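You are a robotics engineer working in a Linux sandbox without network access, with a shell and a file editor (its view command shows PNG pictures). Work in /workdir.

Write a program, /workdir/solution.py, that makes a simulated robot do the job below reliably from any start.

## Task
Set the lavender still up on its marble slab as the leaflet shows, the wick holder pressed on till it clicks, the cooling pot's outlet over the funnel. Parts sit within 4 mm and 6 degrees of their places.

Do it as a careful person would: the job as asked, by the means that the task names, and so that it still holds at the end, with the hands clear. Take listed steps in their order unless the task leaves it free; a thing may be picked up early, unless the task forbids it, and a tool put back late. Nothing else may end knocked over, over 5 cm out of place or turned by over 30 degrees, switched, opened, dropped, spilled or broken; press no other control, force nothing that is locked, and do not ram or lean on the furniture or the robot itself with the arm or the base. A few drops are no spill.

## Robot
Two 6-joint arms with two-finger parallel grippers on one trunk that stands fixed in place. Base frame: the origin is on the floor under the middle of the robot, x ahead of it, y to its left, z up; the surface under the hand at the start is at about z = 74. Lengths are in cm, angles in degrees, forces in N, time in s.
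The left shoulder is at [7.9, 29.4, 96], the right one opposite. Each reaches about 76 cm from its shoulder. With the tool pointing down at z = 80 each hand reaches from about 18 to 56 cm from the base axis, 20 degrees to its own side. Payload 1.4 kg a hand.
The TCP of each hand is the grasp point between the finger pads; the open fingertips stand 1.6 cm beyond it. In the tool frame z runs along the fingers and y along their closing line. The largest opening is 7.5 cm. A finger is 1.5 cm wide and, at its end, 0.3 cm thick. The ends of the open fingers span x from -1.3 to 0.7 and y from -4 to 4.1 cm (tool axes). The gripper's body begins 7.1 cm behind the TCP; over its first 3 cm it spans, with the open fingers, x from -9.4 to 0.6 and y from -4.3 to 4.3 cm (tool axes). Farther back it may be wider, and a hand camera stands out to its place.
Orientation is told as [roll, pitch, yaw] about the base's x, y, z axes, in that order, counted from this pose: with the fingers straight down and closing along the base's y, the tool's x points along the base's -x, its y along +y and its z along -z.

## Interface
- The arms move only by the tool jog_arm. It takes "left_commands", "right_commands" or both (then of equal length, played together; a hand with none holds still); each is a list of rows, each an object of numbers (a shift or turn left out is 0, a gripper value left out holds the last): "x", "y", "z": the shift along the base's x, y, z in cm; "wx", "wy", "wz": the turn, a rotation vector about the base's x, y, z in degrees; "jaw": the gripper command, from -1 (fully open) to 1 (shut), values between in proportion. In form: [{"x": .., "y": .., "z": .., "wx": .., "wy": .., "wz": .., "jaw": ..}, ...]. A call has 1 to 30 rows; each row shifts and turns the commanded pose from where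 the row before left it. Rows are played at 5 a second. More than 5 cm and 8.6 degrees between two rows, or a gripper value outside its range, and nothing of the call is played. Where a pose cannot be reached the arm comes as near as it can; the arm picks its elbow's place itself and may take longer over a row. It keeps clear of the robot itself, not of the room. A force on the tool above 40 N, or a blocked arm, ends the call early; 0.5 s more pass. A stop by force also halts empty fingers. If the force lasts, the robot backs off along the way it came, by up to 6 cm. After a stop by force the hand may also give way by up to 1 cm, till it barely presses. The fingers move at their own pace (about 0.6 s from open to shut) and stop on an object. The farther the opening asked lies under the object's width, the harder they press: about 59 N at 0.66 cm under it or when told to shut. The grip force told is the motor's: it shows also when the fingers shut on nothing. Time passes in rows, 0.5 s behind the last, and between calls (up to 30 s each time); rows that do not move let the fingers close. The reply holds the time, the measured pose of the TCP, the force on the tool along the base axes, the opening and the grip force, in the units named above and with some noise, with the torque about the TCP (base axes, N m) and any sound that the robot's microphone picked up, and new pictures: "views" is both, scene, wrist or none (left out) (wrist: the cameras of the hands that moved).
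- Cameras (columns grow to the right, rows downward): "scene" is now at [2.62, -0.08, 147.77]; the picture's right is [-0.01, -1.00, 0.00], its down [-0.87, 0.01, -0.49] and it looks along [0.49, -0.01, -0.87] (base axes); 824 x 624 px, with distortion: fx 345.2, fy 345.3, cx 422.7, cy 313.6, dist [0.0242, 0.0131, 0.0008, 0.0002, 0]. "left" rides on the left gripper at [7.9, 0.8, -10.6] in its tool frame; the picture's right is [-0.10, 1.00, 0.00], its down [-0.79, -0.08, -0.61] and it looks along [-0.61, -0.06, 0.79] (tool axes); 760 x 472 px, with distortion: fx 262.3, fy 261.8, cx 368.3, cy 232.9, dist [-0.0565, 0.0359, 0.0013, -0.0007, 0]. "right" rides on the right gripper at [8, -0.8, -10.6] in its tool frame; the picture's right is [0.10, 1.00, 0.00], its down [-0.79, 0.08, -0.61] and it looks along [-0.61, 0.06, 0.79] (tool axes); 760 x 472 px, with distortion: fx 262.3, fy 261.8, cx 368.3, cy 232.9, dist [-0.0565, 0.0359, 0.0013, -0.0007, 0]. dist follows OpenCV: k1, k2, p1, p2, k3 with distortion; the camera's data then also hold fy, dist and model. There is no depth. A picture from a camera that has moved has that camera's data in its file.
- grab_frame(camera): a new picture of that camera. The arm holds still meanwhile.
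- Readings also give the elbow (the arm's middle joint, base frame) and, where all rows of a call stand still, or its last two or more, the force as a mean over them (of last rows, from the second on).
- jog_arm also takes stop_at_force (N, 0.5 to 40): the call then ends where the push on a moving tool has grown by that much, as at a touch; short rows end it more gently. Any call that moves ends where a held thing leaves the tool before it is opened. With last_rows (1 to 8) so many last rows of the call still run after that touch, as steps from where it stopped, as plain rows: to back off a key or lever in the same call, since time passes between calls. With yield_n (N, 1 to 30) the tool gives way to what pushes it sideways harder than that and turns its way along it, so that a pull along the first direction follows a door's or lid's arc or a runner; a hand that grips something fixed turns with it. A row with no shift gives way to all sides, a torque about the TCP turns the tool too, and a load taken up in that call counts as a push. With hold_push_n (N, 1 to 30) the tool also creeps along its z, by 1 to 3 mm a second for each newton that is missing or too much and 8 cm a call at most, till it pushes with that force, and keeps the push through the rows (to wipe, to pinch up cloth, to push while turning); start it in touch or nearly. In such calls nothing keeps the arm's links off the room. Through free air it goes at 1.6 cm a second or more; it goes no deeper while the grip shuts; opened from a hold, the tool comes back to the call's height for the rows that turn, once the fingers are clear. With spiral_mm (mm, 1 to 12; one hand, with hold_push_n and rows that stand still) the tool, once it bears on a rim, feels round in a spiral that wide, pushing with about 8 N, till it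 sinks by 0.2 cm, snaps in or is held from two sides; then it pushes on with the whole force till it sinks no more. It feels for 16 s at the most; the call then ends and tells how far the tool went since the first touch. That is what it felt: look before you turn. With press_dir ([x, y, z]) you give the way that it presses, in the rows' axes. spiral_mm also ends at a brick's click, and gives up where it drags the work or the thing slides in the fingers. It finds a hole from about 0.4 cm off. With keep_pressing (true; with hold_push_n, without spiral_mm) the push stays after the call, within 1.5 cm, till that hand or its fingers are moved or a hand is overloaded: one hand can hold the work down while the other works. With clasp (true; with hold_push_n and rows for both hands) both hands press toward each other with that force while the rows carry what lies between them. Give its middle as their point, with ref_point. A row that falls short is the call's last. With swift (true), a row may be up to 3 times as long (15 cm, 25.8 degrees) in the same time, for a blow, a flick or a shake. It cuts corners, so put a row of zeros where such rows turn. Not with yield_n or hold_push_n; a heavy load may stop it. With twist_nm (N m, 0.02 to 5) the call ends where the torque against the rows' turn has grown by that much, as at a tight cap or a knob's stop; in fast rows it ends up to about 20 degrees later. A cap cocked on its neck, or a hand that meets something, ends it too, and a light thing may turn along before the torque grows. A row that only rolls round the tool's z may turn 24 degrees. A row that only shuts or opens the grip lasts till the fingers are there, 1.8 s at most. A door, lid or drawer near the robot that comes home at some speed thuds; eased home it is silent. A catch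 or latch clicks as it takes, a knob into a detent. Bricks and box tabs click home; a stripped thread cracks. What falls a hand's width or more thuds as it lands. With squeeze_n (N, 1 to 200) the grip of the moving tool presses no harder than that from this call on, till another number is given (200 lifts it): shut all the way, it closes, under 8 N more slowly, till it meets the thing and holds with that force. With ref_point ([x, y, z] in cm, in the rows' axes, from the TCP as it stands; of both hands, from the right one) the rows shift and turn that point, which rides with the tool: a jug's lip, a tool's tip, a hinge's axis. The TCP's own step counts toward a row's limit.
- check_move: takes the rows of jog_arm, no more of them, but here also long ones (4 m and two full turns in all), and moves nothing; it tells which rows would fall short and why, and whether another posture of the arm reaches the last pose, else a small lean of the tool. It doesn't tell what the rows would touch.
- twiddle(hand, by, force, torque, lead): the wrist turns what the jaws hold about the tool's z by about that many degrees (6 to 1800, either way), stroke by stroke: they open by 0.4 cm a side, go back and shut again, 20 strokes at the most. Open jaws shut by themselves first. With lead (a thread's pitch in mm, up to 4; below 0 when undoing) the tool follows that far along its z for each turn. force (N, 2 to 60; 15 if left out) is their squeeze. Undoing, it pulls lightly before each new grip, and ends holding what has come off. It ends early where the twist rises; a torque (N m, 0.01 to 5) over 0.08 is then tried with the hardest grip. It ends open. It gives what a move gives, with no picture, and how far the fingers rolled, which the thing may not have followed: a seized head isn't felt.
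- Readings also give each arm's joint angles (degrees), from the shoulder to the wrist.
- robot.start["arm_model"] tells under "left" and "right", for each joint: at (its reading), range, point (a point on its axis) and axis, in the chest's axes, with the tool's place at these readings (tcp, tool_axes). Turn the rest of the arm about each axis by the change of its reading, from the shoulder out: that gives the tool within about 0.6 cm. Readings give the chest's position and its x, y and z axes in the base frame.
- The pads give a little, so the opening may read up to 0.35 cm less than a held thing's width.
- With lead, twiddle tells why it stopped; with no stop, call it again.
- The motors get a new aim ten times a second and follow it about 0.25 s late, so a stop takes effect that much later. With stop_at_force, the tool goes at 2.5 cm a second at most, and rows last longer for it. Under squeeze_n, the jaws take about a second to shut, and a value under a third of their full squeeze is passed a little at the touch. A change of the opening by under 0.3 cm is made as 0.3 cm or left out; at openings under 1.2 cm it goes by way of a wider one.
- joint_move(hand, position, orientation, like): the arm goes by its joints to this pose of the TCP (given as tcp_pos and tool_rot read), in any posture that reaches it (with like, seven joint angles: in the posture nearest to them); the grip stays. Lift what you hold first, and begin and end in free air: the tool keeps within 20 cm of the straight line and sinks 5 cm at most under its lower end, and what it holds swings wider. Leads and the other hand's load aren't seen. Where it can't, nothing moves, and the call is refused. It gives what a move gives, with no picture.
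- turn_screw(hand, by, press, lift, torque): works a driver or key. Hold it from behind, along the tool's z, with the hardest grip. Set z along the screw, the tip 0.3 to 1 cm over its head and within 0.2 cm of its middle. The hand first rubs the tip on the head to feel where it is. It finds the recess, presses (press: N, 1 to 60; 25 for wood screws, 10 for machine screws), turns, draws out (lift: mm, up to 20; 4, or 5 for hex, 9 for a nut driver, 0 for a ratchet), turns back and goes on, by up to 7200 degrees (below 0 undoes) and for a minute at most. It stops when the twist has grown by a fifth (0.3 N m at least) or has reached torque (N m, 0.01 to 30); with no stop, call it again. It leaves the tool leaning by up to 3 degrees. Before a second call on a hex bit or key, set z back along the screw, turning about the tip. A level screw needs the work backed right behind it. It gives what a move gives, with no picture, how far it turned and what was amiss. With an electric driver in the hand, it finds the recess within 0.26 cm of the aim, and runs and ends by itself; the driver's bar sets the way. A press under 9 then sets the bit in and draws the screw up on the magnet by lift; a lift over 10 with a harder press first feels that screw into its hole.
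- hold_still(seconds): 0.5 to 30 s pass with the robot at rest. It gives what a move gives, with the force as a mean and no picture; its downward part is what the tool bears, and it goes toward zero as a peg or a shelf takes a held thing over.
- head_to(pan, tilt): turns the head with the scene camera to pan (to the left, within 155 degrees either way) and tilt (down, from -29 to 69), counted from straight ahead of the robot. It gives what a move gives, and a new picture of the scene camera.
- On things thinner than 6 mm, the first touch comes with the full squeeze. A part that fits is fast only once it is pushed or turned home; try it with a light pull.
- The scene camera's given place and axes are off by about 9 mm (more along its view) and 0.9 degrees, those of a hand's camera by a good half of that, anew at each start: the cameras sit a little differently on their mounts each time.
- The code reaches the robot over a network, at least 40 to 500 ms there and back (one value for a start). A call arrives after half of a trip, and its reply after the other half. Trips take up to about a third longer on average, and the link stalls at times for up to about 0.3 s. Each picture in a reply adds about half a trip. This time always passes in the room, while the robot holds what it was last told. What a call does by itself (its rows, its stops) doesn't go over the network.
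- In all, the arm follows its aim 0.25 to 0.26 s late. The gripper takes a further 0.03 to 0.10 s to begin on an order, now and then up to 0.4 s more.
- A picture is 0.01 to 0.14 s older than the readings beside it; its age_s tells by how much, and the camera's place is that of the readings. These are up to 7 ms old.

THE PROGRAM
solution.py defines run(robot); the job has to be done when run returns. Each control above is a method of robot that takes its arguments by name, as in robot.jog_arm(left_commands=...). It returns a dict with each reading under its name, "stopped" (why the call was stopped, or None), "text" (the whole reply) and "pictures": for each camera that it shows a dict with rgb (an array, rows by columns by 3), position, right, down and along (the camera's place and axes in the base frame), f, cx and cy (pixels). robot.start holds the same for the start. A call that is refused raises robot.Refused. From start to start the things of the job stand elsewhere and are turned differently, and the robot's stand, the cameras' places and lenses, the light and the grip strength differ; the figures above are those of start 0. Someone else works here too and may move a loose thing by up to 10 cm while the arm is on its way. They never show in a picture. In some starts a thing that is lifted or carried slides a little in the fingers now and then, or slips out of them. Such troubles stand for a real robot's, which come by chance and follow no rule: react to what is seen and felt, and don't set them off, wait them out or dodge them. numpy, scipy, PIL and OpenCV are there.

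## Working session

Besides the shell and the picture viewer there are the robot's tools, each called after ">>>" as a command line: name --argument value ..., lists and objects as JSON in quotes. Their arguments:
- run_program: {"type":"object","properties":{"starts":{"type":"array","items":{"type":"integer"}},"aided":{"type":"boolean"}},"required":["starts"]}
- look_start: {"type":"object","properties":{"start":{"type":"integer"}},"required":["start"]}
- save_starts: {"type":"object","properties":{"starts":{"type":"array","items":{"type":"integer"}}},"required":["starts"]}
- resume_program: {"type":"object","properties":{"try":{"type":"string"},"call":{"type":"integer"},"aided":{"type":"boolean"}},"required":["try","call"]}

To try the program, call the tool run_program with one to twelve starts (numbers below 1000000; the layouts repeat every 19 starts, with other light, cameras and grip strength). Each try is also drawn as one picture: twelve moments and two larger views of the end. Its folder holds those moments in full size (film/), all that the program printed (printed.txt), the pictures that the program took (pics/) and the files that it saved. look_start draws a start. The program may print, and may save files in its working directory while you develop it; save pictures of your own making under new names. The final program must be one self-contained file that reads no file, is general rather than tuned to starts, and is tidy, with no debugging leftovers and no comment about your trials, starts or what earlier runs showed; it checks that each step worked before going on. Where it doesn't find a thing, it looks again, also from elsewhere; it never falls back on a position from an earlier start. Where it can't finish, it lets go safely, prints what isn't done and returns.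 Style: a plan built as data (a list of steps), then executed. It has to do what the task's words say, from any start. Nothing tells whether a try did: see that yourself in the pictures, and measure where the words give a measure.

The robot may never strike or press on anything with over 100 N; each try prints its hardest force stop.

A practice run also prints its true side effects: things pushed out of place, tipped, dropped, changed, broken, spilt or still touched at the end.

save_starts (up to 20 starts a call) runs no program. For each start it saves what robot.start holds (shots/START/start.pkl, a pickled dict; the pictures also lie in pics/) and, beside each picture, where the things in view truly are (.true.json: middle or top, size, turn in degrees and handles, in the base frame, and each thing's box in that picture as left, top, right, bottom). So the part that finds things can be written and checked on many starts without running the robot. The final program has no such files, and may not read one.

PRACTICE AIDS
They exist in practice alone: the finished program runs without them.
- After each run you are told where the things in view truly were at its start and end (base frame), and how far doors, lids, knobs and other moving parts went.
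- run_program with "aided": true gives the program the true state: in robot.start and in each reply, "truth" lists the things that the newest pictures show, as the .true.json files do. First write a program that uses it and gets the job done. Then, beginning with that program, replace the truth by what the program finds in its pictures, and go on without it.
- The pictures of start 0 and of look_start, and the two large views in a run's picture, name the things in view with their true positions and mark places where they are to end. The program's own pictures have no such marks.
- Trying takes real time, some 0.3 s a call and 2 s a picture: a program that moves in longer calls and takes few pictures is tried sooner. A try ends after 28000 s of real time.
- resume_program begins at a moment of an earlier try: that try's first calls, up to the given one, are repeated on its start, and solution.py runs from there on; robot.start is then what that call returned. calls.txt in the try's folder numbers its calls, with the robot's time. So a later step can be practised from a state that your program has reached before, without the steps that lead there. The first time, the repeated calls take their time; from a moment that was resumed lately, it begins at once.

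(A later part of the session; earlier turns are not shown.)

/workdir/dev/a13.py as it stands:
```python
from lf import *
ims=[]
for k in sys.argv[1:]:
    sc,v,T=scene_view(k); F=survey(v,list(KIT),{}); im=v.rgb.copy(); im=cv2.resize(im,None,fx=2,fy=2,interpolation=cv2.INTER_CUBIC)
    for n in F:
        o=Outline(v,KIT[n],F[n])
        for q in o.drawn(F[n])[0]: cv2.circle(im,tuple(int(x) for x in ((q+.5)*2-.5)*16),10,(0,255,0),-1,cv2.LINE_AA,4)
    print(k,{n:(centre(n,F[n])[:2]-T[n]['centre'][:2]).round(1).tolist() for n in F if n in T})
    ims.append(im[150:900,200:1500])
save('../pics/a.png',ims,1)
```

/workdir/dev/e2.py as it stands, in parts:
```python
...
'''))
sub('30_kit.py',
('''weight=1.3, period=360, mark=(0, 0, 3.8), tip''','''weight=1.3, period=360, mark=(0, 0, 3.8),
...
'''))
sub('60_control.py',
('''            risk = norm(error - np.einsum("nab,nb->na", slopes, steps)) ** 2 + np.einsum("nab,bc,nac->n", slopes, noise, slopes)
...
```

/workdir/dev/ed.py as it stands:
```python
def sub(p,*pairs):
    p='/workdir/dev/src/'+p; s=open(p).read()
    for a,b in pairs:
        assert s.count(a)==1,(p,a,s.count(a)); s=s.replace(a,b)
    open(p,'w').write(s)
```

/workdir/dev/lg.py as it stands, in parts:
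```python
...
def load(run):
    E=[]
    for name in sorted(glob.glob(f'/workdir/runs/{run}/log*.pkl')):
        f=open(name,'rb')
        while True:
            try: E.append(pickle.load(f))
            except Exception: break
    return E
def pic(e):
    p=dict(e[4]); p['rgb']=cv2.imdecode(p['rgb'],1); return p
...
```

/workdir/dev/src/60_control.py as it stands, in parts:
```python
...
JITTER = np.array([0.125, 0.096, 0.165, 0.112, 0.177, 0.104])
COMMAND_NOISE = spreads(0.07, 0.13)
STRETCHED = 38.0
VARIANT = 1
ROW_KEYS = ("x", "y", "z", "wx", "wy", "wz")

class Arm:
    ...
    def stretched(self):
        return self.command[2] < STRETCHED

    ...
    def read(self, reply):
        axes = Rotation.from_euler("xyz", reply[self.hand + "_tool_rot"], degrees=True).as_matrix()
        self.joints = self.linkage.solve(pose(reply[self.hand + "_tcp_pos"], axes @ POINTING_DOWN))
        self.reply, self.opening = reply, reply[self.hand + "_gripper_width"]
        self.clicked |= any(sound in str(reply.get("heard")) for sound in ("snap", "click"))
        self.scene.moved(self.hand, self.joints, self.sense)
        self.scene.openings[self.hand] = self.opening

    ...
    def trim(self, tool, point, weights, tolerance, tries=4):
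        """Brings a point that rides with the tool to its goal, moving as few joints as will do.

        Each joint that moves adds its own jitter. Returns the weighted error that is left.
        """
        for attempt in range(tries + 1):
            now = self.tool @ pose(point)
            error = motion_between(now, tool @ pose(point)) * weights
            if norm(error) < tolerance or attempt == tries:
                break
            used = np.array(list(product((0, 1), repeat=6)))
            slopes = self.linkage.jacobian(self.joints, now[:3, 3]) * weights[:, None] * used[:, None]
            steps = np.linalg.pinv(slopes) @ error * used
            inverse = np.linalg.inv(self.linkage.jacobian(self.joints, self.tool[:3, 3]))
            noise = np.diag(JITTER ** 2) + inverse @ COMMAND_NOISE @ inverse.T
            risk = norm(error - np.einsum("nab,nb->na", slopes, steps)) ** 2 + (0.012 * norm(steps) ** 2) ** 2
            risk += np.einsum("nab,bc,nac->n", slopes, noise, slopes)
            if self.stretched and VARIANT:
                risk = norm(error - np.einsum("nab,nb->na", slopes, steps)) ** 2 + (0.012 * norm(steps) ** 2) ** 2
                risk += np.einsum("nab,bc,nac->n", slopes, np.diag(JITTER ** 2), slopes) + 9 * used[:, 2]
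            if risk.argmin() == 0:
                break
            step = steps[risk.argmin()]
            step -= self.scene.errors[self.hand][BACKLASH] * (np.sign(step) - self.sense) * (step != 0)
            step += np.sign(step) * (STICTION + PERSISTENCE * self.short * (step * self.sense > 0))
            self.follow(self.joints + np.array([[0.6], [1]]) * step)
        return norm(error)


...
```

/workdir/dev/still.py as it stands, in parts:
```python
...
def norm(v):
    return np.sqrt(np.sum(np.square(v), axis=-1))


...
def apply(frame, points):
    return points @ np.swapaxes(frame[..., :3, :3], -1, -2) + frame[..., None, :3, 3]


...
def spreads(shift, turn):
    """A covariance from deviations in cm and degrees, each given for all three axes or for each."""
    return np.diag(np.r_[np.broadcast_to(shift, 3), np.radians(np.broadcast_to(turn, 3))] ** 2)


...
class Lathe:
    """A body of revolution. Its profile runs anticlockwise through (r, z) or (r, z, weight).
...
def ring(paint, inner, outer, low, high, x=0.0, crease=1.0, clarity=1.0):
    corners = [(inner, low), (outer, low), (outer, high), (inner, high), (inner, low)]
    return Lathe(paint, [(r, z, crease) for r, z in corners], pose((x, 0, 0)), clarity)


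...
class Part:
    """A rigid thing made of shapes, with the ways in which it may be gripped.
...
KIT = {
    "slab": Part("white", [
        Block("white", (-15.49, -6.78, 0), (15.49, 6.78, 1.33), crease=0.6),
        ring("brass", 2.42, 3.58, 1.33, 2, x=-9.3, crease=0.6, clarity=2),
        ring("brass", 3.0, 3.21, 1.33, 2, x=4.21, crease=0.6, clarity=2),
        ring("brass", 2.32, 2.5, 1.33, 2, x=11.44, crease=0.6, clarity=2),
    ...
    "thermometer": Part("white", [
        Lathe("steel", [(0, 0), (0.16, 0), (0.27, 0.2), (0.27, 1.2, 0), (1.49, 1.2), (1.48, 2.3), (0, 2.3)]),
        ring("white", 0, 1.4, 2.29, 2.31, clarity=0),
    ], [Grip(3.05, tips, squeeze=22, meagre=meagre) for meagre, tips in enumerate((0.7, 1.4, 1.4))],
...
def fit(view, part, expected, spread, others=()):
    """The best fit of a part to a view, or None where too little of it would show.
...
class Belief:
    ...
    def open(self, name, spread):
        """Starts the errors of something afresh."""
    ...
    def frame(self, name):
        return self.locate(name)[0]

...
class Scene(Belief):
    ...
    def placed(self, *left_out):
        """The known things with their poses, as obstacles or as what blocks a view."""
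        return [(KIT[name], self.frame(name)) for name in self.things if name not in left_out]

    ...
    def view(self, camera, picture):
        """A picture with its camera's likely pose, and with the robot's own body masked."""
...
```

```bash
cd /workdir/dev; export OMP_NUM_THREADS=1 OPENBLAS_NUM_THREADS=1; cat > t56.py <<'EOF'
from lg import *
import still as S,os
np.set_printoptions(precision=2,suppress=True,linewidth=220,sign=' ')
old=KIT['thermometer']
def mk(shapes): return Part("white",shapes,old.grips,weight=0.25,lies=(42,90))
stem=[(0, 0), (0.16, 0), (0.27, 0.2), (0.27, 1.2, 0), (1.49, 1.2)]
face=ring("white", 0, 1.4, 2.29, 2.31, clarity=0)
V={'A':old,
 'B':mk([Lathe("steel",stem+[(1.49,2.24,0),(1.38,2.32,1),(0,2.32)]),ring("white",0,1.38,2.31,2.33,clarity=0)]),
 'C':mk([Lathe("steel",stem+[(1.49,2.28,0),(1.38,2.32,1),(0,2.32)]),ring("white",0,1.38,2.31,2.33,clarity=0)]),
 'D':mk([Lathe("steel",stem+[(1.49,2.18,0),(1.36,2.32,1),(0,2.32)]),ring("white",0,1.36,2.31,2.33,clarity=0)]),
 'E':mk([Lathe("steel",stem+[(1.49,2.24,0.4),(1.36,2.32,1),(0,2.32)]),ring("white",0,1.36,2.31,2.33,clarity=0)]),
}
R={}
for run in sys.argv[1:]:
    E=load(run)
    for e in E:
        if e[0]!='see' or e[3]=='head': continue
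        sc=pickle.loads(e[5])
        if 'thermometer' not in sc.things: continue
        F=sc.frame('thermometer'); eye=sc.frame(e[3]); r=norm(F[:3,3]-eye[:3,3])
        if r>26: continue
        v=sc.view(e[3],pic(e)); row=[]
        for k,part in V.items():
            f=fit(v,part,F,spreads((1,1,1),1),sc.placed('thermometer'))
            row.append((f.quality,norm(apply(f.frame,np.array([[0,0,1.7]]))[0]-eye[:3,3])-norm(apply(F,np.array([[0,0,1.7]]))[0]-eye[:3,3])) if f else (0,0))
        row=np.array(row)
        if row[:,0].max()<0.25: continue
        kind='held' if sc.carriers['thermometer'] else 'up' if F[2,3]>80 else 'table'
        R.setdefault(kind,[]).append(row)
        print(run,e[1],kind,f'r {r:.1f} el {np.degrees(np.arcsin((eye[2,3]-F[2,3]-2.3)/r)):.0f}','q',row[:,0],'dr',row[:,1])
for k,r in R.items():
    r=np.array(r); print(k,len(r),'q',r[...,0].mean(0),'dr',r[...,1].mean(0),'sd',r[...,1].std(0))
EOF
(timeout 150 python t56.py 051_start{105,200,29,48,67,162} > /tmp/a1.txt 2>&1 &) ; timeout 150 python t56.py 044_start{104,106,107,108,109,110,111,112} > /tmp/a2.txt 2>&1; sleep 2; cat /tmp/a1.txt | tail -50; tail -70 /tmp/a2.txt
```

```text
051_start105 57 table r 16.0 el 17 q [ 0.46  0.62  0.6   0.68  0.6 ] dr [ 0.18  0.54  0.54  0.58  0.57]
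051_start105 60 table r 16.2 el 15 q [ 0.48  0.64  0.63  0.7   0.62] dr [-0.27  0.04  0.06  0.05  0.03]
051_start200 57 table r 15.4 el 19 q [ 0.41  0.59  0.59  0.65  0.57] dr [ 1.08  0.5   0.52  0.47  0.47]
051_start200 60 table r 15.2 el 12 q [ 0.49  0.64  0.62  0.67  0.58] dr [ 1.36  0.18  0.19  0.14  0.14]
051_start29 58 table r 16.2 el 17 q [ 0.45  0.64  0.62  0.65  0.57] dr [ 0.44  0.78  0.8   0.73  0.75]
051_start29 61 table r 16.4 el 16 q [ 0.5   0.66  0.64  0.67  0.59] dr [ 1.4   0.2   0.21  0.15  0.14]
051_start29 62 table r 14.9 el 2 q [ 0.6   0.65  0.63  0.64  0.57] dr [ 0.3   0.47  0.47  0.45  0.47]
051_start29 66 table r 16.0 el 15 q [ 0.41  0.65  0.63  0.65  0.58] dr [-0.3   0.05  0.04 -0.02 -0.  ]
051_start48 59 table r 16.1 el 18 q [ 0.48  0.61  0.63  0.55  0.5 ] dr [ 0.59  0.78  0.83  0.69  0.68]
051_start48 62 table r 16.0 el 18 q [ 0.48  0.56  0.55  0.47  0.43] dr [ 0.09  0.19  0.2   0.11  0.13]
051_start48 65 table r 16.3 el 13 q [ 0.5   0.62  0.63  0.59  0.51] dr [-0.16 -0.04 -0.   -0.07 -0.09]
051_start48 66 table r 15.1 el 0 q [ 0.76  0.74  0.74  0.7   0.65] dr [ 0.37  0.58  0.53  0.49  0.51]
051_start48 68 table r 14.6 el 0 q [ 0.73  0.71  0.71  0.7   0.62] dr [ 0.22  0.37  0.37  0.36  0.35]
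051_start48 70 table r 15.1 el -4 q [ 0.75  0.75  0.75  0.73  0.67] dr [ 0.45  0.52  0.52  0.51  0.49]
051_start67 61 table r 16.5 el 20 q [ 0.6   0.61  0.62  0.55  0.52] dr [ 0.43  0.47  0.51  0.34  0.45]
051_start67 65 table r 16.9 el 13 q [ 0.53  0.65  0.64  0.62  0.56] dr [-0.05  0.28  0.31  0.18  0.19]
051_start67 69 table r 16.7 el 12 q [ 0.54  0.66  0.66  0.64  0.58] dr [-0.27  0.06  0.11  0.01  0.01]
051_start67 70 table r 15.5 el 2 q [ 0.64  0.6   0.61  0.59  0.53] dr [ 0.1   0.33  0.33  0.31  0.33]
051_start67 72 table r 15.3 el -1 q [ 0.8   0.78  0.8   0.78  0.7 ] dr [-0.04  0.07  0.06  0.06  0.05]
051_start67 74 table r 15.6 el -3 q [ 0.77  0.78  0.8   0.77  0.71] dr [ 0.21  0.23  0.23  0.24  0.2 ]
051_start67 81 table r 16.4 el 17 q [ 0.5   0.61  0.6   0.64  0.56] dr [-0.32 -0.01 -0.01 -0.07 -0.06]
051_start67 82 table r 15.5 el 1 q [ 0.71  0.7   0.69  0.66  0.6 ] dr [ 0.4   0.59  0.6   0.57  0.58]
051_start67 84 table r 15.3 el -1 q [ 0.75  0.73  0.73  0.71  0.64] dr [ 0.38  0.51  0.5   0.49  0.49]
051_start67 86 table r 15.5 el -3 q [ 0.76  0.79  0.77  0.78  0.72] dr [ 0.52  0.59  0.63  0.57  0.55]
051_start162 60 table r 15.2 el 18 q [ 0.43  0.58  0.57  0.56  0.51] dr [ 0.38  0.56  0.59  0.49  0.51]
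051_start162 63 table r 15.5 el 13 q [ 0.49  0.62  0.59  0.6   0.55] dr [-0.31  0.06  0.08  0.02  0.01]
051_start162 64 table r 14.4 el 1 q [ 0.64  0.63  0.64  0.63  0.54] dr [ 0.34  0.46  0.48  0.53  0.52]
051_start162 66 table r 14.6 el -3 q [ 0.66  0.68  0.67  0.68  0.61] dr [ 0.42  0.47  0.54  0.44  0.47]
051_start162 68 table r 14.9 el -6 q [ 0.63  0.66  0.66  0.64  0.63] dr [ 0.3   0.29  0.34  0.25  0.27]
051_start162 70 table r 15.0 el -6 q [ 0.63  0.67  0.66  0.65  0.61] dr [ 0.25  0.22  0.27  0.2   0.22]
051_start162 72 table r 15.1 el -6 q [ 0.61  0.64  0.63  0.63  0.6 ] dr [ 0.24  0.19  0.27  0.16  0.13]
051_start162 74 table r 15.2 el -6 q [ 0.63  0.66  0.65  0.65  0.61] dr [ 0.12  0.1   0.14  0.06  0.06]
051_start162 76 table r 15.2 el -6 q [ 0.65  0.66  0.66  0.66  0.62] dr [ 0.11  0.09  0.13  0.08  0.05]
051_start162 78 table r 15.1 el -6 q [ 0.66  0.67  0.66  0.65  0.59] dr [ 0.12  0.09  0.15  0.08  0.06]
051_start162 83 table r 15.7 el 11 q [ 0.44  0.58  0.58  0.57  0.52] dr [ 0.31 -0.31 -0.33 -0.34 -0.34]
table 35 q [ 0.59  0.66  0.65  0.65  0.59] dr [ 0.27  0.3   0.32  0.27  0.27] sd [ 0.4   0.25  0.25  0.25  0.25]
044_start106 271 held r 14.5 el 6 q [ 0.87  0.89  0.89  0.89  0.74] dr [-0.07  0.3   0.3   0.32  0.33]
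044_start106 273 up r 16.4 el 22 q [ 0.63  0.62  0.67  0.66  0.62] dr [-0.14 -0.17 -0.11 -0.07 -0.1 ]
044_start107 161 table r 17.4 el 50 q [ 0.73  0.5   0.47  0.64  0.59] dr [ 1.33  0.11  0.08 -0.06 -0.09]
044_start107 162 table r 14.0 el 43 q [ 0.8   0.51  0.53  0.57  0.56] dr [-0.14 -0.16  0.06 -0.05 -0.16]
044_start107 166 table r 17.2 el 48 q [ 0.63  0.54  0.55  0.66  0.61] dr [ 1.44  0.1   0.11 -0.   -0.05]
044_start107 167 table r 22.5 el 35 q [ 0.58  0.51  0.47  0.53  0.52] dr [-0.06 -0.1  -0.17 -0.23 -0.2 ]
044_start107 168 table r 21.4 el 31 q [ 0.63  0.6   0.59  0.67  0.62] dr [-0.02 -0.22 -0.21 -0.22 -0.21]
044_start107 175 table r 20.5 el 29 q [ 0.64  0.61  0.61  0.69  0.62] dr [ 0.01 -0.2  -0.17 -0.17 -0.15]
044_start107 177 table r 23.5 el 37 q [ 0.64  0.6   0.54  0.67  0.58] dr [ 0.26  0.   -0.18 -0.11 -0.05]
044_start107 184 table r 24.4 el 38 q [ 0.66  0.55  0.5   0.59  0.55] dr [-0.08 -0.18 -0.15 -0.2  -0.16]
044_start107 185 table r 23.3 el 35 q [ 0.62  0.55  0.52  0.61  0.57] dr [-0.2  -0.19 -0.14 -0.13 -0.16]
044_start107 191 table r 22.3 el 31 q [ 0.51  0.51  0.52  0.61  0.57] dr [-0.12  0.01 -0.09 -0.08 -0.09]
044_start107 193 table r 25.2 el 39 q [ 0.68  0.56  0.51  0.6   0.55] dr [-0.11 -0.14 -0.02 -0.21 -0.16]
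044_start107 251 table r 21.6 el 26 q [ 0.66  0.52  0.48  0.51  0.42] dr [ 0.24 -0.15 -0.09 -0.34 -0.34]
044_start107 270 table r 16.3 el 26 q [ 0.71  0.45  0.49  0.39  0.43] dr [ 0.01 -0.12  0.02 -0.16 -0.15]
044_start107 271 table r 14.2 el 12 q [ 0.6   0.56  0.58  0.51  0.47] dr [ 0.22  0.3   0.3   0.24  0.25]
044_start107 275 held r 13.6 el 9 q [ 0.73  0.71  0.71  0.73  0.62] dr [ 0.15  0.54  0.54  0.57  0.57]
044_start107 276 held r 13.7 el 9 q [ 0.63  0.67  0.66  0.66  0.58] dr [ 0.16  0.56  0.56  0.6   0.59]
044_start107 277 held r 13.7 el 9 q [ 0.61  0.65  0.65  0.65  0.57] dr [ 0.17  0.55  0.57  0.59  0.6 ]
044_start107 285 held r 13.7 el 9 q [ 0.66  0.8   0.8   0.75  0.65] dr [ 0.12  0.56  0.56  0.62  0.61]
044_start107 287 up r 15.8 el 26 q [ 0.63  0.51  0.54  0.55  0.51] dr [-0.04 -0.06 -0.02 -0.1  -0.12]
044_start108 154 table r 13.3 el 38 q [ 0.76  0.58  0.5   0.7   0.58] dr [ 0.94  0.05 -0.22 -0.15 -0.15]
044_start108 281 table r 16.6 el 28 q [ 0.68  0.61  0.57  0.59  0.61] dr [-0.09 -0.11 -0.04 -0.21 -0.14]
044_start108 282 table r 14.6 el 14 q [ 0.68  0.52  0.53  0.52  0.45] dr [-0.16 -0.18 -0.17 -0.2  -0.26]
044_start108 285 held r 14.2 el 12 q [ 0.85  0.75  0.75  0.76  0.69] dr [ 0.05  0.74  0.74  0.77  0.76]
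044_start108 286 held r 14.2 el 12 q [ 0.72  0.66  0.66  0.62  0.59] dr [ 0.15  0.46  0.46  0.44  0.48]
044_start108 287 held r 14.2 el 12 q [ 0.81  0.7   0.7   0.62  0.56] dr [ 0.06  0.29  0.29  0.26  0.24]
044_start108 291 held r 14.3 el 12 q [ 0.86  0.77  0.77  0.75  0.67] dr [-0.02  0.27  0.27  0.29  0.29]
044_start108 293 up r 16.6 el 27 q [ 0.52  0.49  0.49  0.55  0.52] dr [-0.3  -0.12 -0.19 -0.13 -0.15]
044_start109 171 table r 12.1 el 28 q [ 0.    0.61  0.5   0.66  0.62] dr [ 0.   -0.02  0.08 -0.14 -0.17]
044_start109 229 table r 24.1 el 43 q [ 0.66  0.69  0.62  0.7   0.62] dr [ 0.45 -0.11 -0.02 -0.3  -0.22]
044_start109 230 table r 21.1 el 37 q [ 0.71  0.67  0.6   0.72  0.65] dr [-0.14 -0.21 -0.14 -0.32 -0.23]
044_start109 235 table r 23.8 el 44 q [ 0.74  0.62  0.56  0.64  0.6 ] dr [ 0.01 -0.17 -0.12 -0.31 -0.27]
044_start109 268 table r 16.9 el 26 q [ 0.68  0.63  0.63  0.58  0.55] dr [-0.05 -0.02  0.06 -0.17 -0.11]
044_start109 269 table r 15.0 el 14 q [ 0.73  0.63  0.65  0.61  0.54] dr [-0.09  0.17  0.17  0.1   0.03]
044_start109 273 held r 14.7 el 10 q [ 0.75  0.63  0.63  0.61  0.56] dr [ 0.02  0.3   0.3   0.33  0.3 ]
044_start109 274 held r 14.7 el 10 q [ 0.91  0.79  0.79  0.76  0.69] dr [ 0.18  0.38  0.38  0.39  0.38]
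044_start109 275 held r 14.8 el 10 q [ 0.91  0.79  0.79  0.77  0.7 ] dr [ 0.15  0.34  0.34  0.35  0.35]
044_start109 281 held r 14.8 el 10 q [ 0.9   0.75  0.75  0.73  0.65] dr [-0.05  0.27  0.27  0.3   0.27]
044_start109 283 up r 16.9 el 26 q [ 0.48  0.61  0.6   0.65  0.57] dr [ 0.05  0.09  0.1   0.01 -0.  ]
044_start110 154 table r 25.9 el 25 q [ 0.58  0.61  0.63  0.55  0.51] dr [ 0.06 -0.26 -0.26 -0.45 -0.43]
044_start110 239 table r 25.2 el 28 q [ 0.53  0.57  0.57  0.5   0.47] dr [ 0.09 -0.19 -0.11 -0.36 -0.31]
044_start110 258 table r 17.5 el 27 q [ 0.54  0.58  0.58  0.52  0.49] dr [ 0.13  0.08  0.17 -0.09  0.03]
044_start110 259 table r 15.8 el 14 q [ 0.63  0.51  0.53  0.48  0.44] dr [ 0.18  0.27  0.35  0.27  0.06]
044_start110 263 held r 15.4 el 12 q [ 0.58  0.45  0.45  0.44  0.38] dr [ 0.2   0.32  0.32 -1.93  0.26]
044_start110 264 held r 15.4 el 12 q [ 0.82  0.63  0.63  0.6   0.53] dr [ 0.43  0.61  0.61  0.4   0.3 ]
044_start110 265 held r 15.6 el 13 q [ 0.77  0.63  0.63  0.6   0.55] dr [ 0.21  0.56  0.56  0.66  0.66]
044_start110 270 held r 15.7 el 12 q [ 0.74  0.63  0.63  0.61  0.52] dr [ 0.08  0.05  0.05  0.02 -0.01]
044_start110 272 up r 17.8 el 26 q [ 0.54  0.57  0.55  0.55  0.49] dr [ 0.07 -0.03 -0.   -0.16 -0.11]
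044_start111 254 table r 15.8 el 22 q [ 0.79  0.56  0.62  0.55  0.55] dr [ 0.02 -0.    0.07 -0.03 -0.04]
044_start111 255 table r 14.4 el 7 q [ 0.69  0.61  0.59  0.64  0.54] dr [ 0.06  0.33  0.25  0.37  0.39]
044_start111 261 held r 14.4 el 7 q [ 0.77  0.78  0.78  0.78  0.7 ] dr [ 0.1   0.33  0.32  0.37  0.37]
044_start111 262 held r 14.4 el 7 q [ 0.84  0.75  0.75  0.74  0.67] dr [ 0.19  0.41  0.4   0.44  0.44]
044_start111 263 held r 14.4 el 7 q [ 0.85  0.75  0.76  0.75  0.68] dr [ 0.14  0.38  0.38  0.41  0.41]
044_start111 268 held r 14.5 el 9 q [ 0.83  0.8   0.8   0.79  0.7 ] dr [ 0.1   0.32  0.32  0.35  0.34]
044_start111 270 up r 16.4 el 24 q [ 0.59  0.53  0.56  0.61  0.52] dr [ 0.05  0.11  0.13  0.04  0.05]
044_start112 221 table r 23.2 el 21 q [ 0.54  0.64  0.63  0.59  0.53] dr [-0.54 -0.33 -0.32 -0.47 -0.45]
044_start112 222 table r 22.7 el 18 q [ 0.48  0.66  0.64  0.66  0.58] dr [-0.26 -0.22 -0.2  -0.31 -0.3 ]
044_start112 227 table r 22.1 el 15 q [ 0.5   0.62  0.64  0.65  0.58] dr [-0.52 -0.31 -0.31 -0.28 -0.33]
044_start112 230 table r 24.0 el 25 q [ 0.51  0.62  0.64  0.61  0.54] dr [ 0.63 -0.31 -0.28 -0.46 -0.44]
044_start112 328 table r 16.3 el 26 q [ 0.76  0.53  0.54  0.49  0.47] dr [-0.11 -0.25 -0.11 -0.33 -0.27]
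044_start112 329 table r 14.4 el 12 q [ 0.72  0.51  0.57  0.49  0.45] dr [-0.04 -0.    0.   -0.01 -0.03]
044_start112 333 held r 14.2 el 11 q [ 0.84  0.77  0.77  0.73  0.67] dr [ 0.18  0.35  0.35  0.34  0.32]
044_start112 334 held r 14.2 el 10 q [ 0.91  0.7   0.7   0.7   0.65] dr [ 0.28  0.17  0.19  0.14  0.05]
044_start112 335 held r 14.3 el 11 q [ 0.9   0.66  0.68  0.68  0.63] dr [ 0.2   0.19  0.21  0.1   0.  ]
044_start112 341 held r 14.4 el 12 q [ 0.88  0.76  0.76  0.7   0.63] dr [ 0.04  0.3   0.3   0.33  0.31]
044_start112 343 up r 16.6 el 27 q [ 0.6   0.54  0.55  0.52  0.5 ] dr [-0.1  -0.07  0.03 -0.14 -0.17]
table 43 q [ 0.63  0.57  0.56  0.59  0.54] dr [ 0.04 -0.2  -0.11 -0.29 -0.21] sd [ 0.4   0.47  0.33  0.52  0.35]
held 32 q [ 0.78  0.72  0.72  0.71  0.63] dr [ 0.07  0.34  0.34  0.28  0.33] sd [ 0.15  0.17  0.17  0.44  0.2 ]
up 8 q [ 0.55  0.56  0.57  0.6   0.54] dr [-0.06 -0.02  0.01 -0.06 -0.07] sd [ 0.11  0.1   0.11  0.08  0.09]
```

```bash
cd /workdir/dev; export OMP_NUM_THREADS=1 OPENBLAS_NUM_THREADS=1; python - <<'EOF'
s=open('t56.py').read()
i=s.index(" 'B':"); j=s.index("}\nR=")
s=s[:i]+""" 'F':mk([Lathe("steel",stem+[(1.49,2.24,0),(1.38,2.29,1),(0,2.29)]),ring("white",0,1.38,2.28,2.30,clarity=0)]),
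 'G':mk([Lathe("steel",stem+[(1.48,2.3,1),(1.37,2.3,1),(0,2.3)]),face]),
 'H':mk([Lathe("steel",stem+[(1.48,2.3,0.3),(1.37,2.3,1),(0,2.3)]),face]),
 'I':mk([Lathe("steel",stem+[(1.48,2.3,0),(1.38,2.3,1),(0,2.3)]),face]),
 'J':mk([Lathe("steel",stem+[(1.48,2.28,0),(1.38,2.3,1),(0,2.3)]),face]),
"""+s[j:]
s=s.replace("'sd',r[...,1].std(0))","'sd',r[...,1].std(0),'med',np.median(r[...,1],0),'out',(abs(r[...,1]-np.median(r[...,1],1)[:,None])>0.6).sum(0))")
open('t56.py','w').write(s)
EOF
(timeout 150 python t56.py 051_start{105,200,29,48,67,162,86,2005} > /tmp/a1.txt 2>&1 &) ; timeout 150 python t56.py 044_start{104,106,107,108,109,110,111,112,113,114} > /tmp/a2.txt 2>&1; sleep 2; grep -E "el (1|2)[0-9]|^table" /tmp/a1.txt; grep -vE "^0" /tmp/a2.txt; grep -E "el [345][0-9]" /tmp/a2.txt | head -12
```

```text
051_start105 57 table r 16.0 el 17 q [ 0.46  0.54  0.49  0.55  0.55  0.55] dr [ 0.18  0.33  0.38  0.41  0.41  0.39]
051_start105 60 table r 16.2 el 15 q [ 0.48  0.56  0.52  0.56  0.57  0.57] dr [-0.27 -0.17 -0.12 -0.09 -0.08 -0.11]
051_start200 57 table r 15.4 el 19 q [ 0.41  0.52  0.43  0.49  0.5   0.54] dr [ 1.08  0.32  0.4   0.4   0.42  0.39]
051_start200 60 table r 15.2 el 12 q [ 0.49  0.59  0.51  0.57  0.58  0.58] dr [ 1.36  0.02 -0.01  0.05  0.06  0.04]
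051_start29 58 table r 16.2 el 17 q [ 0.45  0.59  0.48  0.53  0.57  0.59] dr [ 0.44  0.59  0.62  0.66  0.68  0.66]
051_start29 61 table r 16.4 el 16 q [ 0.5   0.58  0.48  0.53  0.56  0.59] dr [ 1.4   0.    0.04  0.06  0.08  0.06]
051_start29 66 table r 16.0 el 15 q [ 0.41  0.57  0.47  0.53  0.54  0.57] dr [-0.3  -0.16 -0.12 -0.1  -0.09 -0.09]
051_start48 59 table r 16.1 el 18 q [ 0.48  0.63  0.47  0.53  0.57  0.61] dr [ 0.59  0.61  0.58  0.71  0.72  0.71]
051_start48 62 table r 16.0 el 18 q [ 0.48  0.59  0.42  0.47  0.51  0.56] dr [ 0.09  0.05  0.06  0.08  0.12  0.1 ]
051_start48 65 table r 16.3 el 13 q [ 0.5   0.65  0.5   0.54  0.58  0.62] dr [-0.16 -0.2  -0.2  -0.14 -0.12 -0.14]
051_start67 61 table r 16.5 el 20 q [ 0.6   0.64  0.5   0.53  0.55  0.62] dr [ 0.43  0.32  0.41  0.5   0.49  0.43]
051_start67 65 table r 16.9 el 13 q [ 0.53  0.63  0.53  0.57  0.6   0.62] dr [-0.05  0.08  0.03  0.12  0.15  0.15]
051_start67 69 table r 16.7 el 12 q [ 0.54  0.64  0.56  0.6   0.62  0.63] dr [-0.27 -0.18 -0.23 -0.13 -0.1  -0.08]
051_start67 81 table r 16.4 el 17 q [ 0.5   0.57  0.46  0.5   0.53  0.56] dr [-0.32 -0.24 -0.26 -0.18 -0.17 -0.15]
051_start162 60 table r 15.2 el 18 q [ 0.43  0.56  0.43  0.5   0.51  0.55] dr [ 0.38  0.39  0.43  0.46  0.45  0.45]
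051_start162 63 table r 15.5 el 13 q [ 0.49  0.58  0.5   0.55  0.57  0.57] dr [-0.31 -0.18 -0.17 -0.09 -0.09 -0.08]
051_start162 83 table r 15.7 el 11 q [ 0.44  0.56  0.51  0.54  0.55  0.55] dr [ 0.31 -0.55 -0.5  -0.48 -0.46 -0.43]
051_start86 59 table r 15.6 el 19 q [ 0.48  0.6   0.44  0.51  0.55  0.6 ] dr [ 0.9   0.84  0.92  0.96  0.97  0.94]
051_start86 62 table r 15.5 el 15 q [ 0.48  0.61  0.49  0.55  0.58  0.59] dr [-0.18 -0.11 -0.05 -0.   -0.   -0.03]
051_start86 75 table r 15.0 el 17 q [ 0.44  0.58  0.43  0.48  0.52  0.58] dr [-0.36 -0.3  -0.25 -0.26 -0.26 -0.26]
051_start86 89 table r 15.2 el 18 q [ 0.44  0.53  0.42  0.47  0.5   0.55] dr [-0.42 -0.39 -0.28 -0.27 -0.28 -0.3 ]
051_start2005 60 table r 15.1 el 16 q [ 0.52  0.58  0.5   0.53  0.56  0.56] dr [ 0.34  0.43  0.46  0.52  0.54  0.51]
051_start2005 63 table r 15.2 el 15 q [ 0.44  0.55  0.47  0.53  0.55  0.56] dr [-0.06 -0.03  0.04  0.06  0.07  0.04]
051_start2005 73 table r 15.2 el 20 q [ 0.53  0.49  0.46  0.48  0.47  0.53] dr [ 0.04 -0.18 -0.14 -0.13 -0.13 -0.12]
051_start2005 83 table r 15.2 el 20 q [ 0.53  0.49  0.45  0.47  0.46  0.51] dr [ 0.03 -0.19 -0.1  -0.07 -0.08 -0.11]
table 66 q [ 0.61  0.66  0.62  0.63  0.64  0.66] dr [ 0.22  0.12  0.18  0.2   0.2   0.17] sd [ 0.35  0.25  0.26  0.26  0.26  0.25] med [ 0.23  0.11  0.22  0.21  0.21  0.17] out [ 4  0  0  0  0  0]
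table 50 q [ 0.62  0.56  0.52  0.53  0.53  0.54] dr [ 0.05 -0.28 -0.16 -0.13 -0.12 -0.16] sd [ 0.38  0.44  0.18  0.18  0.32  0.28] med [-0.03 -0.19 -0.17 -0.12 -0.08 -0.15] out [ 4  3  0  0  1  1]
held 40 q [ 0.79  0.75  0.7   0.71  0.73  0.74] dr [ 0.07  0.09  0.11  0.16  0.17  0.18] sd [ 0.14  0.16  0.14  0.13  0.13  0.17] med [ 0.1   0.09  0.14  0.16  0.18  0.18] out [ 0  0  0  0  0  0]
up 10 q [ 0.54  0.56  0.49  0.5   0.52  0.55] dr [-0.06 -0.07 -0.06 -0.03 -0.01 -0.03] sd [ 0.11  0.09  0.07  0.08  0.1   0.11] med [-0.06 -0.06 -0.05 -0.01  0.01  0.01] out [ 0  0  0  0  0  0]
044_start104 215 table r 25.9 el 31 q [ 0.6   0.59  0.49  0.47  0.52  0.53] dr [-0.06 -0.33 -0.17 -0.11 -0.05 -0.15]
044_start106 202 table r 24.7 el 46 q [ 0.79  0.46  0.53  0.46  0.44  0.43] dr [-0.29 -1.87 -0.3  -0.29 -0.29 -0.36]
044_start106 203 table r 21.8 el 39 q [ 0.79  0.45  0.51  0.46  0.43  0.44] dr [-0.23 -1.63 -0.23 -0.23 -0.24 -1.64]
044_start106 206 table r 24.6 el 45 q [ 0.78  0.45  0.51  0.45  0.44  0.43] dr [-0.4  -1.99 -0.42 -0.4  -1.99 -0.48]
044_start107 161 table r 17.4 el 50 q [ 0.73  0.46  0.5   0.52  0.46  0.45] dr [ 1.33  0.07 -0.14 -0.13  0.07  0.08]
044_start107 162 table r 14.0 el 43 q [ 0.8   0.49  0.56  0.56  0.56  0.54] dr [-0.14 -0.14 -0.13 -0.12 -0.13  0.03]
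044_start107 166 table r 17.2 el 48 q [ 0.63  0.53  0.51  0.54  0.52  0.53] dr [ 1.44  0.12 -0.09  0.02  0.11  0.1 ]
044_start107 167 table r 22.5 el 35 q [ 0.58  0.47  0.48  0.44  0.41  0.41] dr [-0.06 -0.21 -0.31 -0.11 -0.11 -0.18]
044_start107 168 table r 21.4 el 31 q [ 0.63  0.54  0.48  0.5   0.48  0.49] dr [-0.02 -0.44 -0.42 -0.42 -0.41 -0.37]
044_start107 177 table r 23.5 el 37 q [ 0.64  0.53  0.59  0.57  0.51  0.52] dr [ 0.26 -0.36 -0.27 -0.26 -0.22 -0.31]
044_start107 184 table r 24.4 el 38 q [ 0.66  0.51  0.55  0.51  0.48  0.47] dr [-0.08 -0.22 -0.29 -0.27 -0.25 -0.26]
044_start107 185 table r 23.3 el 35 q [ 0.62  0.51  0.53  0.5   0.47  0.5 ] dr [-0.2  -0.28 -0.27 -0.26 -0.25 -0.24]
```

```bash
cd /workdir/dev; export OMP_NUM_THREADS=1 OPENBLAS_NUM_THREADS=1; cp -r src src_v15; python - <<'EOF'
from ed import sub
sub('30_kit.py',("""        Lathe("steel", [(0, 0), (0.16, 0), (0.27, 0.2), (0.27, 1.2, 0), (1.49, 1.2), (1.48, 2.3), (0, 2.3)]),
""","""        Lathe("steel", [(0, 0), (0.16, 0), (0.27, 0.2), (0.27, 1.2, 0), (1.49, 1.2), (1.48, 2.3), (1.37, 2.3, 1),
                        (0, 2.3)]),
"""))
sub('60_control.py',("VARIANT = 1\n",""),
("STRETCHED = 38.0\n","# The bend of the elbow, in degrees, below which an arm counts as stretched.\nSTRETCHED = 38.0\n"),
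("""        Each joint that moves adds its own jitter. Returns the weighted error that is left.
""","""        Each joint that moves adds its own jitter; a stretched elbow, which moves in coarse steps, is left alone.
        Returns the weighted error that is left.
"""),
("""            used = np.array(list(product((0, 1), repeat=6)))
""","""            used = np.array([each for each in product((0, 1), repeat=6) if not (each[2] and self.stretched)])
"""),
("""            noise = np.diag(JITTER ** 2) + inverse @ COMMAND_NOISE @ inverse.T
""","""            noise = np.diag(JITTER ** 2) + (0 if self.stretched else inverse @ COMMAND_NOISE @ inverse.T)
"""),
("""            if self.stretched and VARIANT:
                risk = norm(error - np.einsum("nab,nb->na", slopes, steps)) ** 2 + (0.012 * norm(steps) ** 2) ** 2
                risk += np.einsum("nab,bc,nac->n", slopes, np.diag(JITTER ** 2), slopes) + 9 * used[:, 2]
""",""))
EOF
./build.sh; grep -n VARIANT still.py; grep -l "survey(" *.py | head -20; cat > t57.py <<'EOF'
from lg import *
R={}
for run in [os.path.basename(p) for p in sorted(glob.glob('/workdir/runs/044*')+glob.glob('/workdir/runs/039*')+glob.glob('/workdir/runs/038*'))]:
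    for e in load(run):
        if e[0]=='see' and e[3]!='head' and ('lower' in e[10] or 'take_hold' in e[10]):
            sc=pickle.loads(e[5]); el=sc.postures[e[3].split()[0]][0][2]
            if el<43: R.setdefault((run,e[2],'lower' if 'lower' in e[10] else 'take'),[]).append(round(el))
for k,v in R.items(): print(k,v)
EOF
sed -i '1a import os' t57.py; time python t57.py; grep -n -A48 "^class Grip" src/*.py | cut -d- -f3- | cut -c1-150; grep -n "PITCHES\b" src/10_geometry.py src/30_kit.py | head
```

```text
a13.py
fake.py
sr.py
sr2.py
still.py
t.py
t18.py
t2.py
('038_start10', 'thermometer', 'take') [21, 23]
('039_start63', 'funnel', 'take') [39]
('039_start67', 'thermometer', 'take') [30, 32]
('039_start78', 'funnel', 'take') [35, 41]
('044_start105', 'thermometer', 'take') [27, 26, 34, 32]
src/30_kit.py:10:class Grip:
    """A grip across an upright band: its width, and how far down the fingertips reach.

    A pinch on a wall lies `beside` the part's axis by the wall's radius. The more `meagre` a grip is,
    the less of the band it catches with the pads' ends; it serves where no other can be reached.
    The fingers lean against the band's axis within the range of `pitches`, pass it by their `bite`
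    at most, and open by some `play` more than the width. A band that is not upright has an
    `origin`: x and z in the part's frame, and the tilt of its axis.
    """
    width: float
    tips: float
    beside: float = 0.0
    squeeze: float = 60.0
    pitches: tuple = (-30, 75)
    meagre: int = 0
    bite: float = 2.0
    play: float = 2.0
    origin: tuple = (0, 0, 0)

    @property
    def opening(self):
        return min(self.width + self.play, WIDEST)

    @cached_property
    def tools(self):
        """Tool poses in the part's frame, a row for each pitch and a column for each azimuth."""
        axes = aim(*np.meshgrid(AZIMUTHS, PITCHES[PITCHES == PITCHES.clip(*self.pitches)]))
        pad = PAD + (0, 0, 0.35 * self.meagre)
        height = self.tips + np.maximum((axes[..., 2, :] @ (pad - FINGERTIP).T).max(-1), 1.7 - pad[2])
        inward = unit(axes[..., 2] * LEVEL)
        excess = np.maximum((inward[..., None, :] @ axes @ (FINGERTIP - pad).T).max(-1) - self.bite, 0)
        band = pose((self.origin[0], 0, self.origin[1]), about((0, 1, 0), self.origin[2]))
        return band @ pose(height[..., None] * UP - excess * inward + axes @ ((0, self.beside, 0) - pad), axes)

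    def anyhow(self):
        """The forms of this grip that serve for a part that does not stand."""
        if self.beside:
            return [replace(self, pitches=(-50, 50))]
        around = replace(self, pitches=(-180, 180), play=1.4)
        return [around] * (not self.meagre) + [replace(around, meagre=1, bite=0.45)]


def wall_grips(width, tips, radius):
    return [Grip(width, tips, side * radius, pitches=(-30, 50)) for side in (1, -1)]


KIT = {
    "slab": Part("white", [
        Block("white", (-15.49, -6.78, 0), (15.49, 6.78, 1.33), crease=0.6),
src/30_kit.py:6:PITCHES = np.r_[-180:16:15, 25, 35, 42, 47, 50, 52, 54, 55, 56, 57, 58, 58.7, 59.3, 60, 61, 65, 70, 75:180:15]
src/30_kit.py:36:        axes = aim(*np.meshgrid(AZIMUTHS, PITCHES[PITCHES == PITCHES.clip(*self.pitches)]))
real	0m7.225s
user	0m3.180s
sys	0m2.029s
```

```bash
cd /workdir/dev; ls -lt sr.py sr2.py t.py t18.py t2.py a13.py fake.py; cat sr2.py | head -50; sed -n 1,200p src/45_find.py
```

```text
-rw-r--r-- 1 agent agent 9584 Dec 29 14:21 fake.py
-rw-r--r-- 1 agent agent  509 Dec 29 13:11 a13.py
-rw-r--r-- 1 agent agent  700 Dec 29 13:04 sr2.py
-rw-r--r-- 1 agent agent  946 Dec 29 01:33 sr.py
-rw-r--r-- 1 agent agent 1186 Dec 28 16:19 t18.py
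-rw-r--r-- 1 agent agent 2249 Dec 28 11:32 t2.py
-rw-r--r-- 1 agent agent 1204 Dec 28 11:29 t.py
from lf import *
def one(k):
    sc,v,T=scene_view(k); F=survey(v,list(KIT),{})
    d={n:centre(n,F[n])[:2]-T[n]['centre'][:2] for n in F if n in T and n!='leaflet'}; m=np.median(list(d.values()),0)
    wrong=[(n,centre(n,F[n])[:2].round().tolist(),bool(v.shows(np.array([T[n]['centre']]))[0])) for n in d if norm(d[n]-m)>2.5]
    ghost=[n for n in F if n not in T and n!='leaflet']
    return k,wrong,ghost,[n for n in T if n not in F and v.shows(np.array([T[n]['centre']]))[0]],'leaflet' in F
if __name__=='__main__':
    K=sorted(S,key=lambda k:(k[0],int(k[1:])%19))
    with Pool(2) as p: R=p.map(one,K,1)
    for r in R:
        if r[1] or r[2] or r[3] or (r[0][0]=='r' and not r[4]): print(*r)


# ------------------------------------------------------------------- finding parts on the table

LARGE = ("slab", "pipe rest")
LIKELY = 0.95
NOTCHED = 0.7
# What tells the yaw of a nearly round part: a line along its spout or post, the gap to the free space
# beside that, and its paints.
FINS = {"pot": (np.linspace((3.9, 0, 1.88), (7.0, 0, 1.72), 12), 0.85, ("brass", "copper")),
        "trivet": (np.linspace((2.85, 2.85, 1.3), (2.85, 2.85, 4.5), 12), 1.3, ("black",))}


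def table_spots(view):
    """A grid of points on as much of the table top as the view shows."""
    top = view.paint("table") > 0.5
    top = cv2.morphologyEx(top.astype(np.uint8), cv2.MORPH_OPEN, np.ones((7, 7), np.uint8))
    spots = np.array(list(product(np.arange(20, 92, 0.7), np.arange(-64, 64, 0.7), [TABLE])))
    spots = spots[view.shows(spots)]
    pieces = cv2.connectedComponents(cv2.dilate(top, np.ones((11, 11), np.uint8)))[1] * top
    middle = view.sample(pieces.astype(np.float32), np.round(view.pixels(spots[abs(spots[:, 1]) < 35])))
    if not middle.any():
        return spots[:0]
    piece = np.bincount(middle[middle > 0].astype(int)).argmax()
    cv2.fillConvexPoly(top, cv2.convexHull(cv2.findNonZero((pieces == piece).astype(np.uint8))), 2)
    return spots[view.sample(top, view.pixels(spots)) == 2]


def likeness(view, part, frame, reach):
    """The best score of a part near a pose on the table, and the pose that has it."""
    outline = Outline(view, part, frame)
    if outline.share < 0.35:
        return 0.0, frame
    score = outline.overlap(frame, reach) * min(1, outline.share + 0.3) + paint_score(view, part, frame, reach)
    (shift,), (height,) = summits(score, 1)
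    mark = apply(frame, part.mark)
    return height, pose(view.meeting(view.pixels(mark) + shift, mark[0, 2])[0] - mark[0]) @ frame


def open_spots(view, spots, things):
    """Which of the spots are neither taken up nor hidden by things."""
    keep = np.ones(len(spots), bool)
    for part, frame in things:
        keep &= ~part.hides(local(frame, spots + UP), local(frame, view.eye[:3, 3]))
        keep &= part.distance(local(frame, spots + 0.9 * UP)) > 0.2
    return keep


def candidates(view, spots, part, rest, yaws, paint, count=30):
    """Likely poses of a part that rests in a given way where a paint shows, with their scores."""
    if not len(spots):
        return []
    spacing = np.clip(0.55 * part.radius, 2, 10)
    scale = view.focal[0] / np.median(norm(spots - view.eye[:3, 3]))
    paint = cv2.GaussianBlur(paint, (0, 0), 0.25 * min(part.radius, 15) * scale + 0.5)
    amounts = view.sample(paint, view.pixels(spots + apply(rest, part.mark)))
    seeds = []
    while amounts.max() > 0.2 and len(seeds) < count:
        seeds.append(spots[amounts.argmax()])
        amounts[norm(spots - seeds[-1]) < 1.5 * spacing] = 0

    def best(frame, turns, reach):
        mark = apply(frame, part.mark)[0]
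        turned = standing(mark, np.array(turns, float)) @ pose(-mark) @ frame
        return max((likeness(view, part, each, reach) for each in turned), key=first)

    reach = min(int(0.9 * spacing * scale), REACH)
    found = sorted((best(pose(seed) @ rest, yaws, reach) for seed in seeds), key=first)[-8:]
    if len(yaws) > 1:
        found = [best(frame, (-8, -4, 0, 4, 8), reach // 2 + 1) for _, frame in found]
    return [best(frame, (-4, -2, 0, 2, 4) if len(yaws) > 1 else (0,), reach // 2 + 1) for _, frame in found]


def yaws_to_try(name):
    period = KIT[name].period
    return range(0, period or 1, 20 if name in LARGE else period // 3 or 1)


def fin_scores(view, name, frame, others):
    """How plainly a part's spout or posts show if it is turned by 0, 2, 4 ... degrees; below 0 where they don't."""
    part, (line, gap, paints), eye = KIT[name], FINS[name], view.eye[:3, 3]
    points = apply(frame @ standing((0, 0, 0), np.arange(0, 360, 2.0)), line)
    across = gap * unit(np.cross(points[:, -1:] - points[:, :1], points - eye))
    colour = np.max([view.paint(paint) for paint in paints], axis=0)
    on, left, right = (view.sample(colour, view.pixels(points + k * across)) for k in (0, 1, -1))
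    points = points.reshape(-1, 3)
    seen = view.shows(points)
    for body, place in [(part.shapes[0], frame), *others]:
        seen &= ~body.hides(local(place, points), local(place, eye))
    scores = ((on - 0.2) * (1 - np.maximum(left, right)) * seen.reshape(on.shape)).mean(1)
    nearness = min(1, 30 / norm(eye - frame[:3, 3]))
    return nearness * gaussian_filter1d(scores.reshape(-1, part.period // 2).mean(0), 1.5, mode="wrap")


def by_its_notch(view, spots):
    """How plainly the leaflet cuts a notch into the table top, and its pose."""
    across, beside = np.linspace(-20, 20, 14), (1, 3, 5, 7)
    patches = [(across, (0.7, 2.5, 15, 22)), (across, (-0.7, -2)), ((-23.5, -22), beside), ((22, 23.5), beside)]
    patches = [apply(KIT["leaflet"].shapes[0].frame, np.array(list(product(xs, [0], zs)))) for xs, zs in patches]
    top, found = view.paint("table") - 0.5 * view.free, [(0, None)]
    for frames in (standing(spots[::3], yaw) for yaw in np.arange(-124, -55, 4.0) if len(spots)):
        sheet, *around = (view.sample(top, view.pixels(apply(frames, patch))).mean(1) for patch in patches)
        scores = np.mean(around, axis=0) - sheet
        found.append((scores.max(), frames[scores.argmax()]))
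    return max(found, key=first)


def on_its_rest(view, rest):
    """The pose of the pipe, which can turn about the post of its rest."""
    frames = rest @ standing(PIPE_AT_REST.seat, np.array(PIPE_TURNS, float))
    scores = [likeness(view, KIT["pipe"], frame, 3)[0] for frame in frames]
    return frames[np.argmax(scores + 0.3 * np.equal(PIPE_TURNS, 0))]


def survey(view, names, known):
    """The poses of the named parts that stand on the table in a view, clear of the known things.

    The large things are found first. The small parts then share the likely places out.
    """
    spots, found = table_spots(view), {}

    def share_out(group):
        places, scores, frames = [], np.zeros((len(group), 8 * len(group))), {}
        things = [(KIT[name], frame) for name, frame in {**known, **found}.items()]
        free = spots[open_spots(view, spots, things)]
        for row, name in enumerate(group):
            part = KIT[name]
            for score, frame in candidates(view, free, part, part.resting(), yaws_to_try(name), view.paint(part.paint)):
                spot = apply(frame, part.mark) * LEVEL + TABLE * UP
                column = next((k for k, at in enumerate(places) if norm(at - spot) < 2.8), len(places))
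                places += [spot] * (column == len(places))
                if score > max(LIKELY, scores[row, column]) and open_spots(view, spot, things):
                    scores[row, column], frames[row, column] = score, frame
        found.update({group[row]: frames[row, column] for row, column in zip(*linear_sum_assignment(-scores))
                      if (row, column) in frames})

    if "leaflet" in names and (notch := by_its_notch(view, spots))[0] > NOTCHED:
        found["leaflet"] = notch[1]
    for name in LARGE:
        if name in names:
            share_out([name])
    if "pipe" in names and "pipe rest" in {**known, **found}:
        found["pipe"] = on_its_rest(view, {**known, **found}["pipe rest"])
    share_out([name for name in names if name not in (*LARGE, "leaflet", "pipe")])
    for name in found.keys() & FINS.keys():
        found[name] = found[name] @ standing((0, 0, 0), 2.0 * fin_scores(view, name, found[name], []).argmax())
    return found
```

```bash
cd /workdir/dev; sed -i 's/    S.VARIANT=.*$/    pass/' exp11.py; printf "import sys; sys.path.insert(0,'/workdir/dev')\nfrom exp11 import run\n" > /tmp/harness.py; head -8 exp11.py; cat src/47_fallen.py | sed -n 60,116p; grep -l "recognise(" *.py
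```

```text
"""practice: clear the way to the far thermometer, then grip it several times"""
import os,re,logger,numpy as np, still as S
from still import *
def rest(robot,st,put):
    pass
    job=Job(robot,PLAN); job.get_to_know(); sc=job.scene
    c=Choice(sc,'funnel',sc.placed('funnel')); stops=[s for s in islice(stopovers(sc,'funnel',job.random),80) if s.seat[1]>-8 or s.seat[0]<39]
    job.transfer=min((c.easiest(None,s) for s in stops[:12]),key=lambda w:w.cost); st['step']='funnel'; arm=job.arms[job.transfer.hand]
    change = ramp(norm(view.tones - usual), 0.03, 0.08) * view.free * (1 - view.paint("table"))
    for part, frame in moved:
        for shape in part.shapes:
            hull = cv2.convexHull(np.round(view.pixels(apply(frame @ shape.frame, shape.skin(0.5)))).astype(np.int32))
            cv2.fillConvexPoly(change, hull, 0)
            cv2.polylines(change, [hull], True, 0, 5)
    size = min(KIT[name].radius, 4)
    scale = view.focal[0] / np.median(norm(spots - view.eye[:3, 3]))
    amounts = cv2.GaussianBlur(change, (0, 0), 0.6 * size * scale)
    return view.sample(amounts, view.pixels(spots + 0.6 * size * UP))


def hiding_places(view, spots, things):
    """Which of the spots are free, but hidden from a view."""
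    free = np.all([part.distance(local(frame, spots + 0.9 * UP)) > 0.8 for part, frame in things], axis=0)
    return free & ~open_spots(view, spots, things)


def distinct(part, frames):
    """The poses that differ from all before them."""
    kept = []
    for frame in frames:
        if all(norm(apply(frame, part.middle) - apply(other, part.middle)) > 1.2 or frame[:3, 2] @ other[:3, 2] < 0.96
               or (part.period and frame[:3, 0] @ other[:3, 0] < 0.5) for other in kept):
            kept.append(frame)
            yield frame


def recognise(views, name, spots, things, hunches):
    """How well close views show a part that may have fallen at one of some spots, and its pose.

    The hunches are poses to be tried in any case. Where it is close, those win in which the part would rest by itself.
    """
    part, tilts = KIT[name], () if name in ("pipe", "trivet") else TILTS
    views = [view.without(things) for view in views]

    def is_there(frame):
        return (norm((spots - apply(frame, part.mark))[:, :2]) < 0.8).any()

    def judged(frame, views):
        lever = carried(frame[:3, 3] - apply(frame, part.middle)[0])
        spread, scores = lever @ ROUGHLY @ lever.T, dict.fromkeys(views, UNDECIDED)
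        for view in views * 2:
            if found := fit(view, part, frame, spread, things):
                score = found.quality + 0.8 * paint_score(view, part, found.frame, 2, things).max()
                scores[view] = UNDECIDED + (score - UNDECIDED) * min(1, found.outline.share + 0.2)
                spread = np.linalg.inv(np.linalg.inv(spread) + found.evidence(frame)[0]) + BETWEEN_VIEWS
                frame = found.frame
        steady = 0.03 * any(abs(lean(frame) - tilt) < 12 for tilt, _ in part.lying) + 0.07 * (not is_fallen(frame))
        return np.mean(list(scores.values())) + steady - 0.15 * misfit(part, frame, things), frame

    found = [judged(hunch, views) for hunch in hunches if views and is_there(hunch)]
    for k, view in enumerate(views):
        frames = [frame for _, frame in rummage(view, name, spots, things, tilts)]
        judgements = [judged(frame, views[k:] + views[:k]) for frame in islice(distinct(part, frames), 10)]
        found += [each for each in judgements if is_there(each[1]) and misfit(part, each[1], things) < 0.7]
    return max(found, key=first, default=(0, None))
a5.py
a9.py
e1.py
e4.py
fake.py
rec.py
sh4.py
sh5.py
still.py
```

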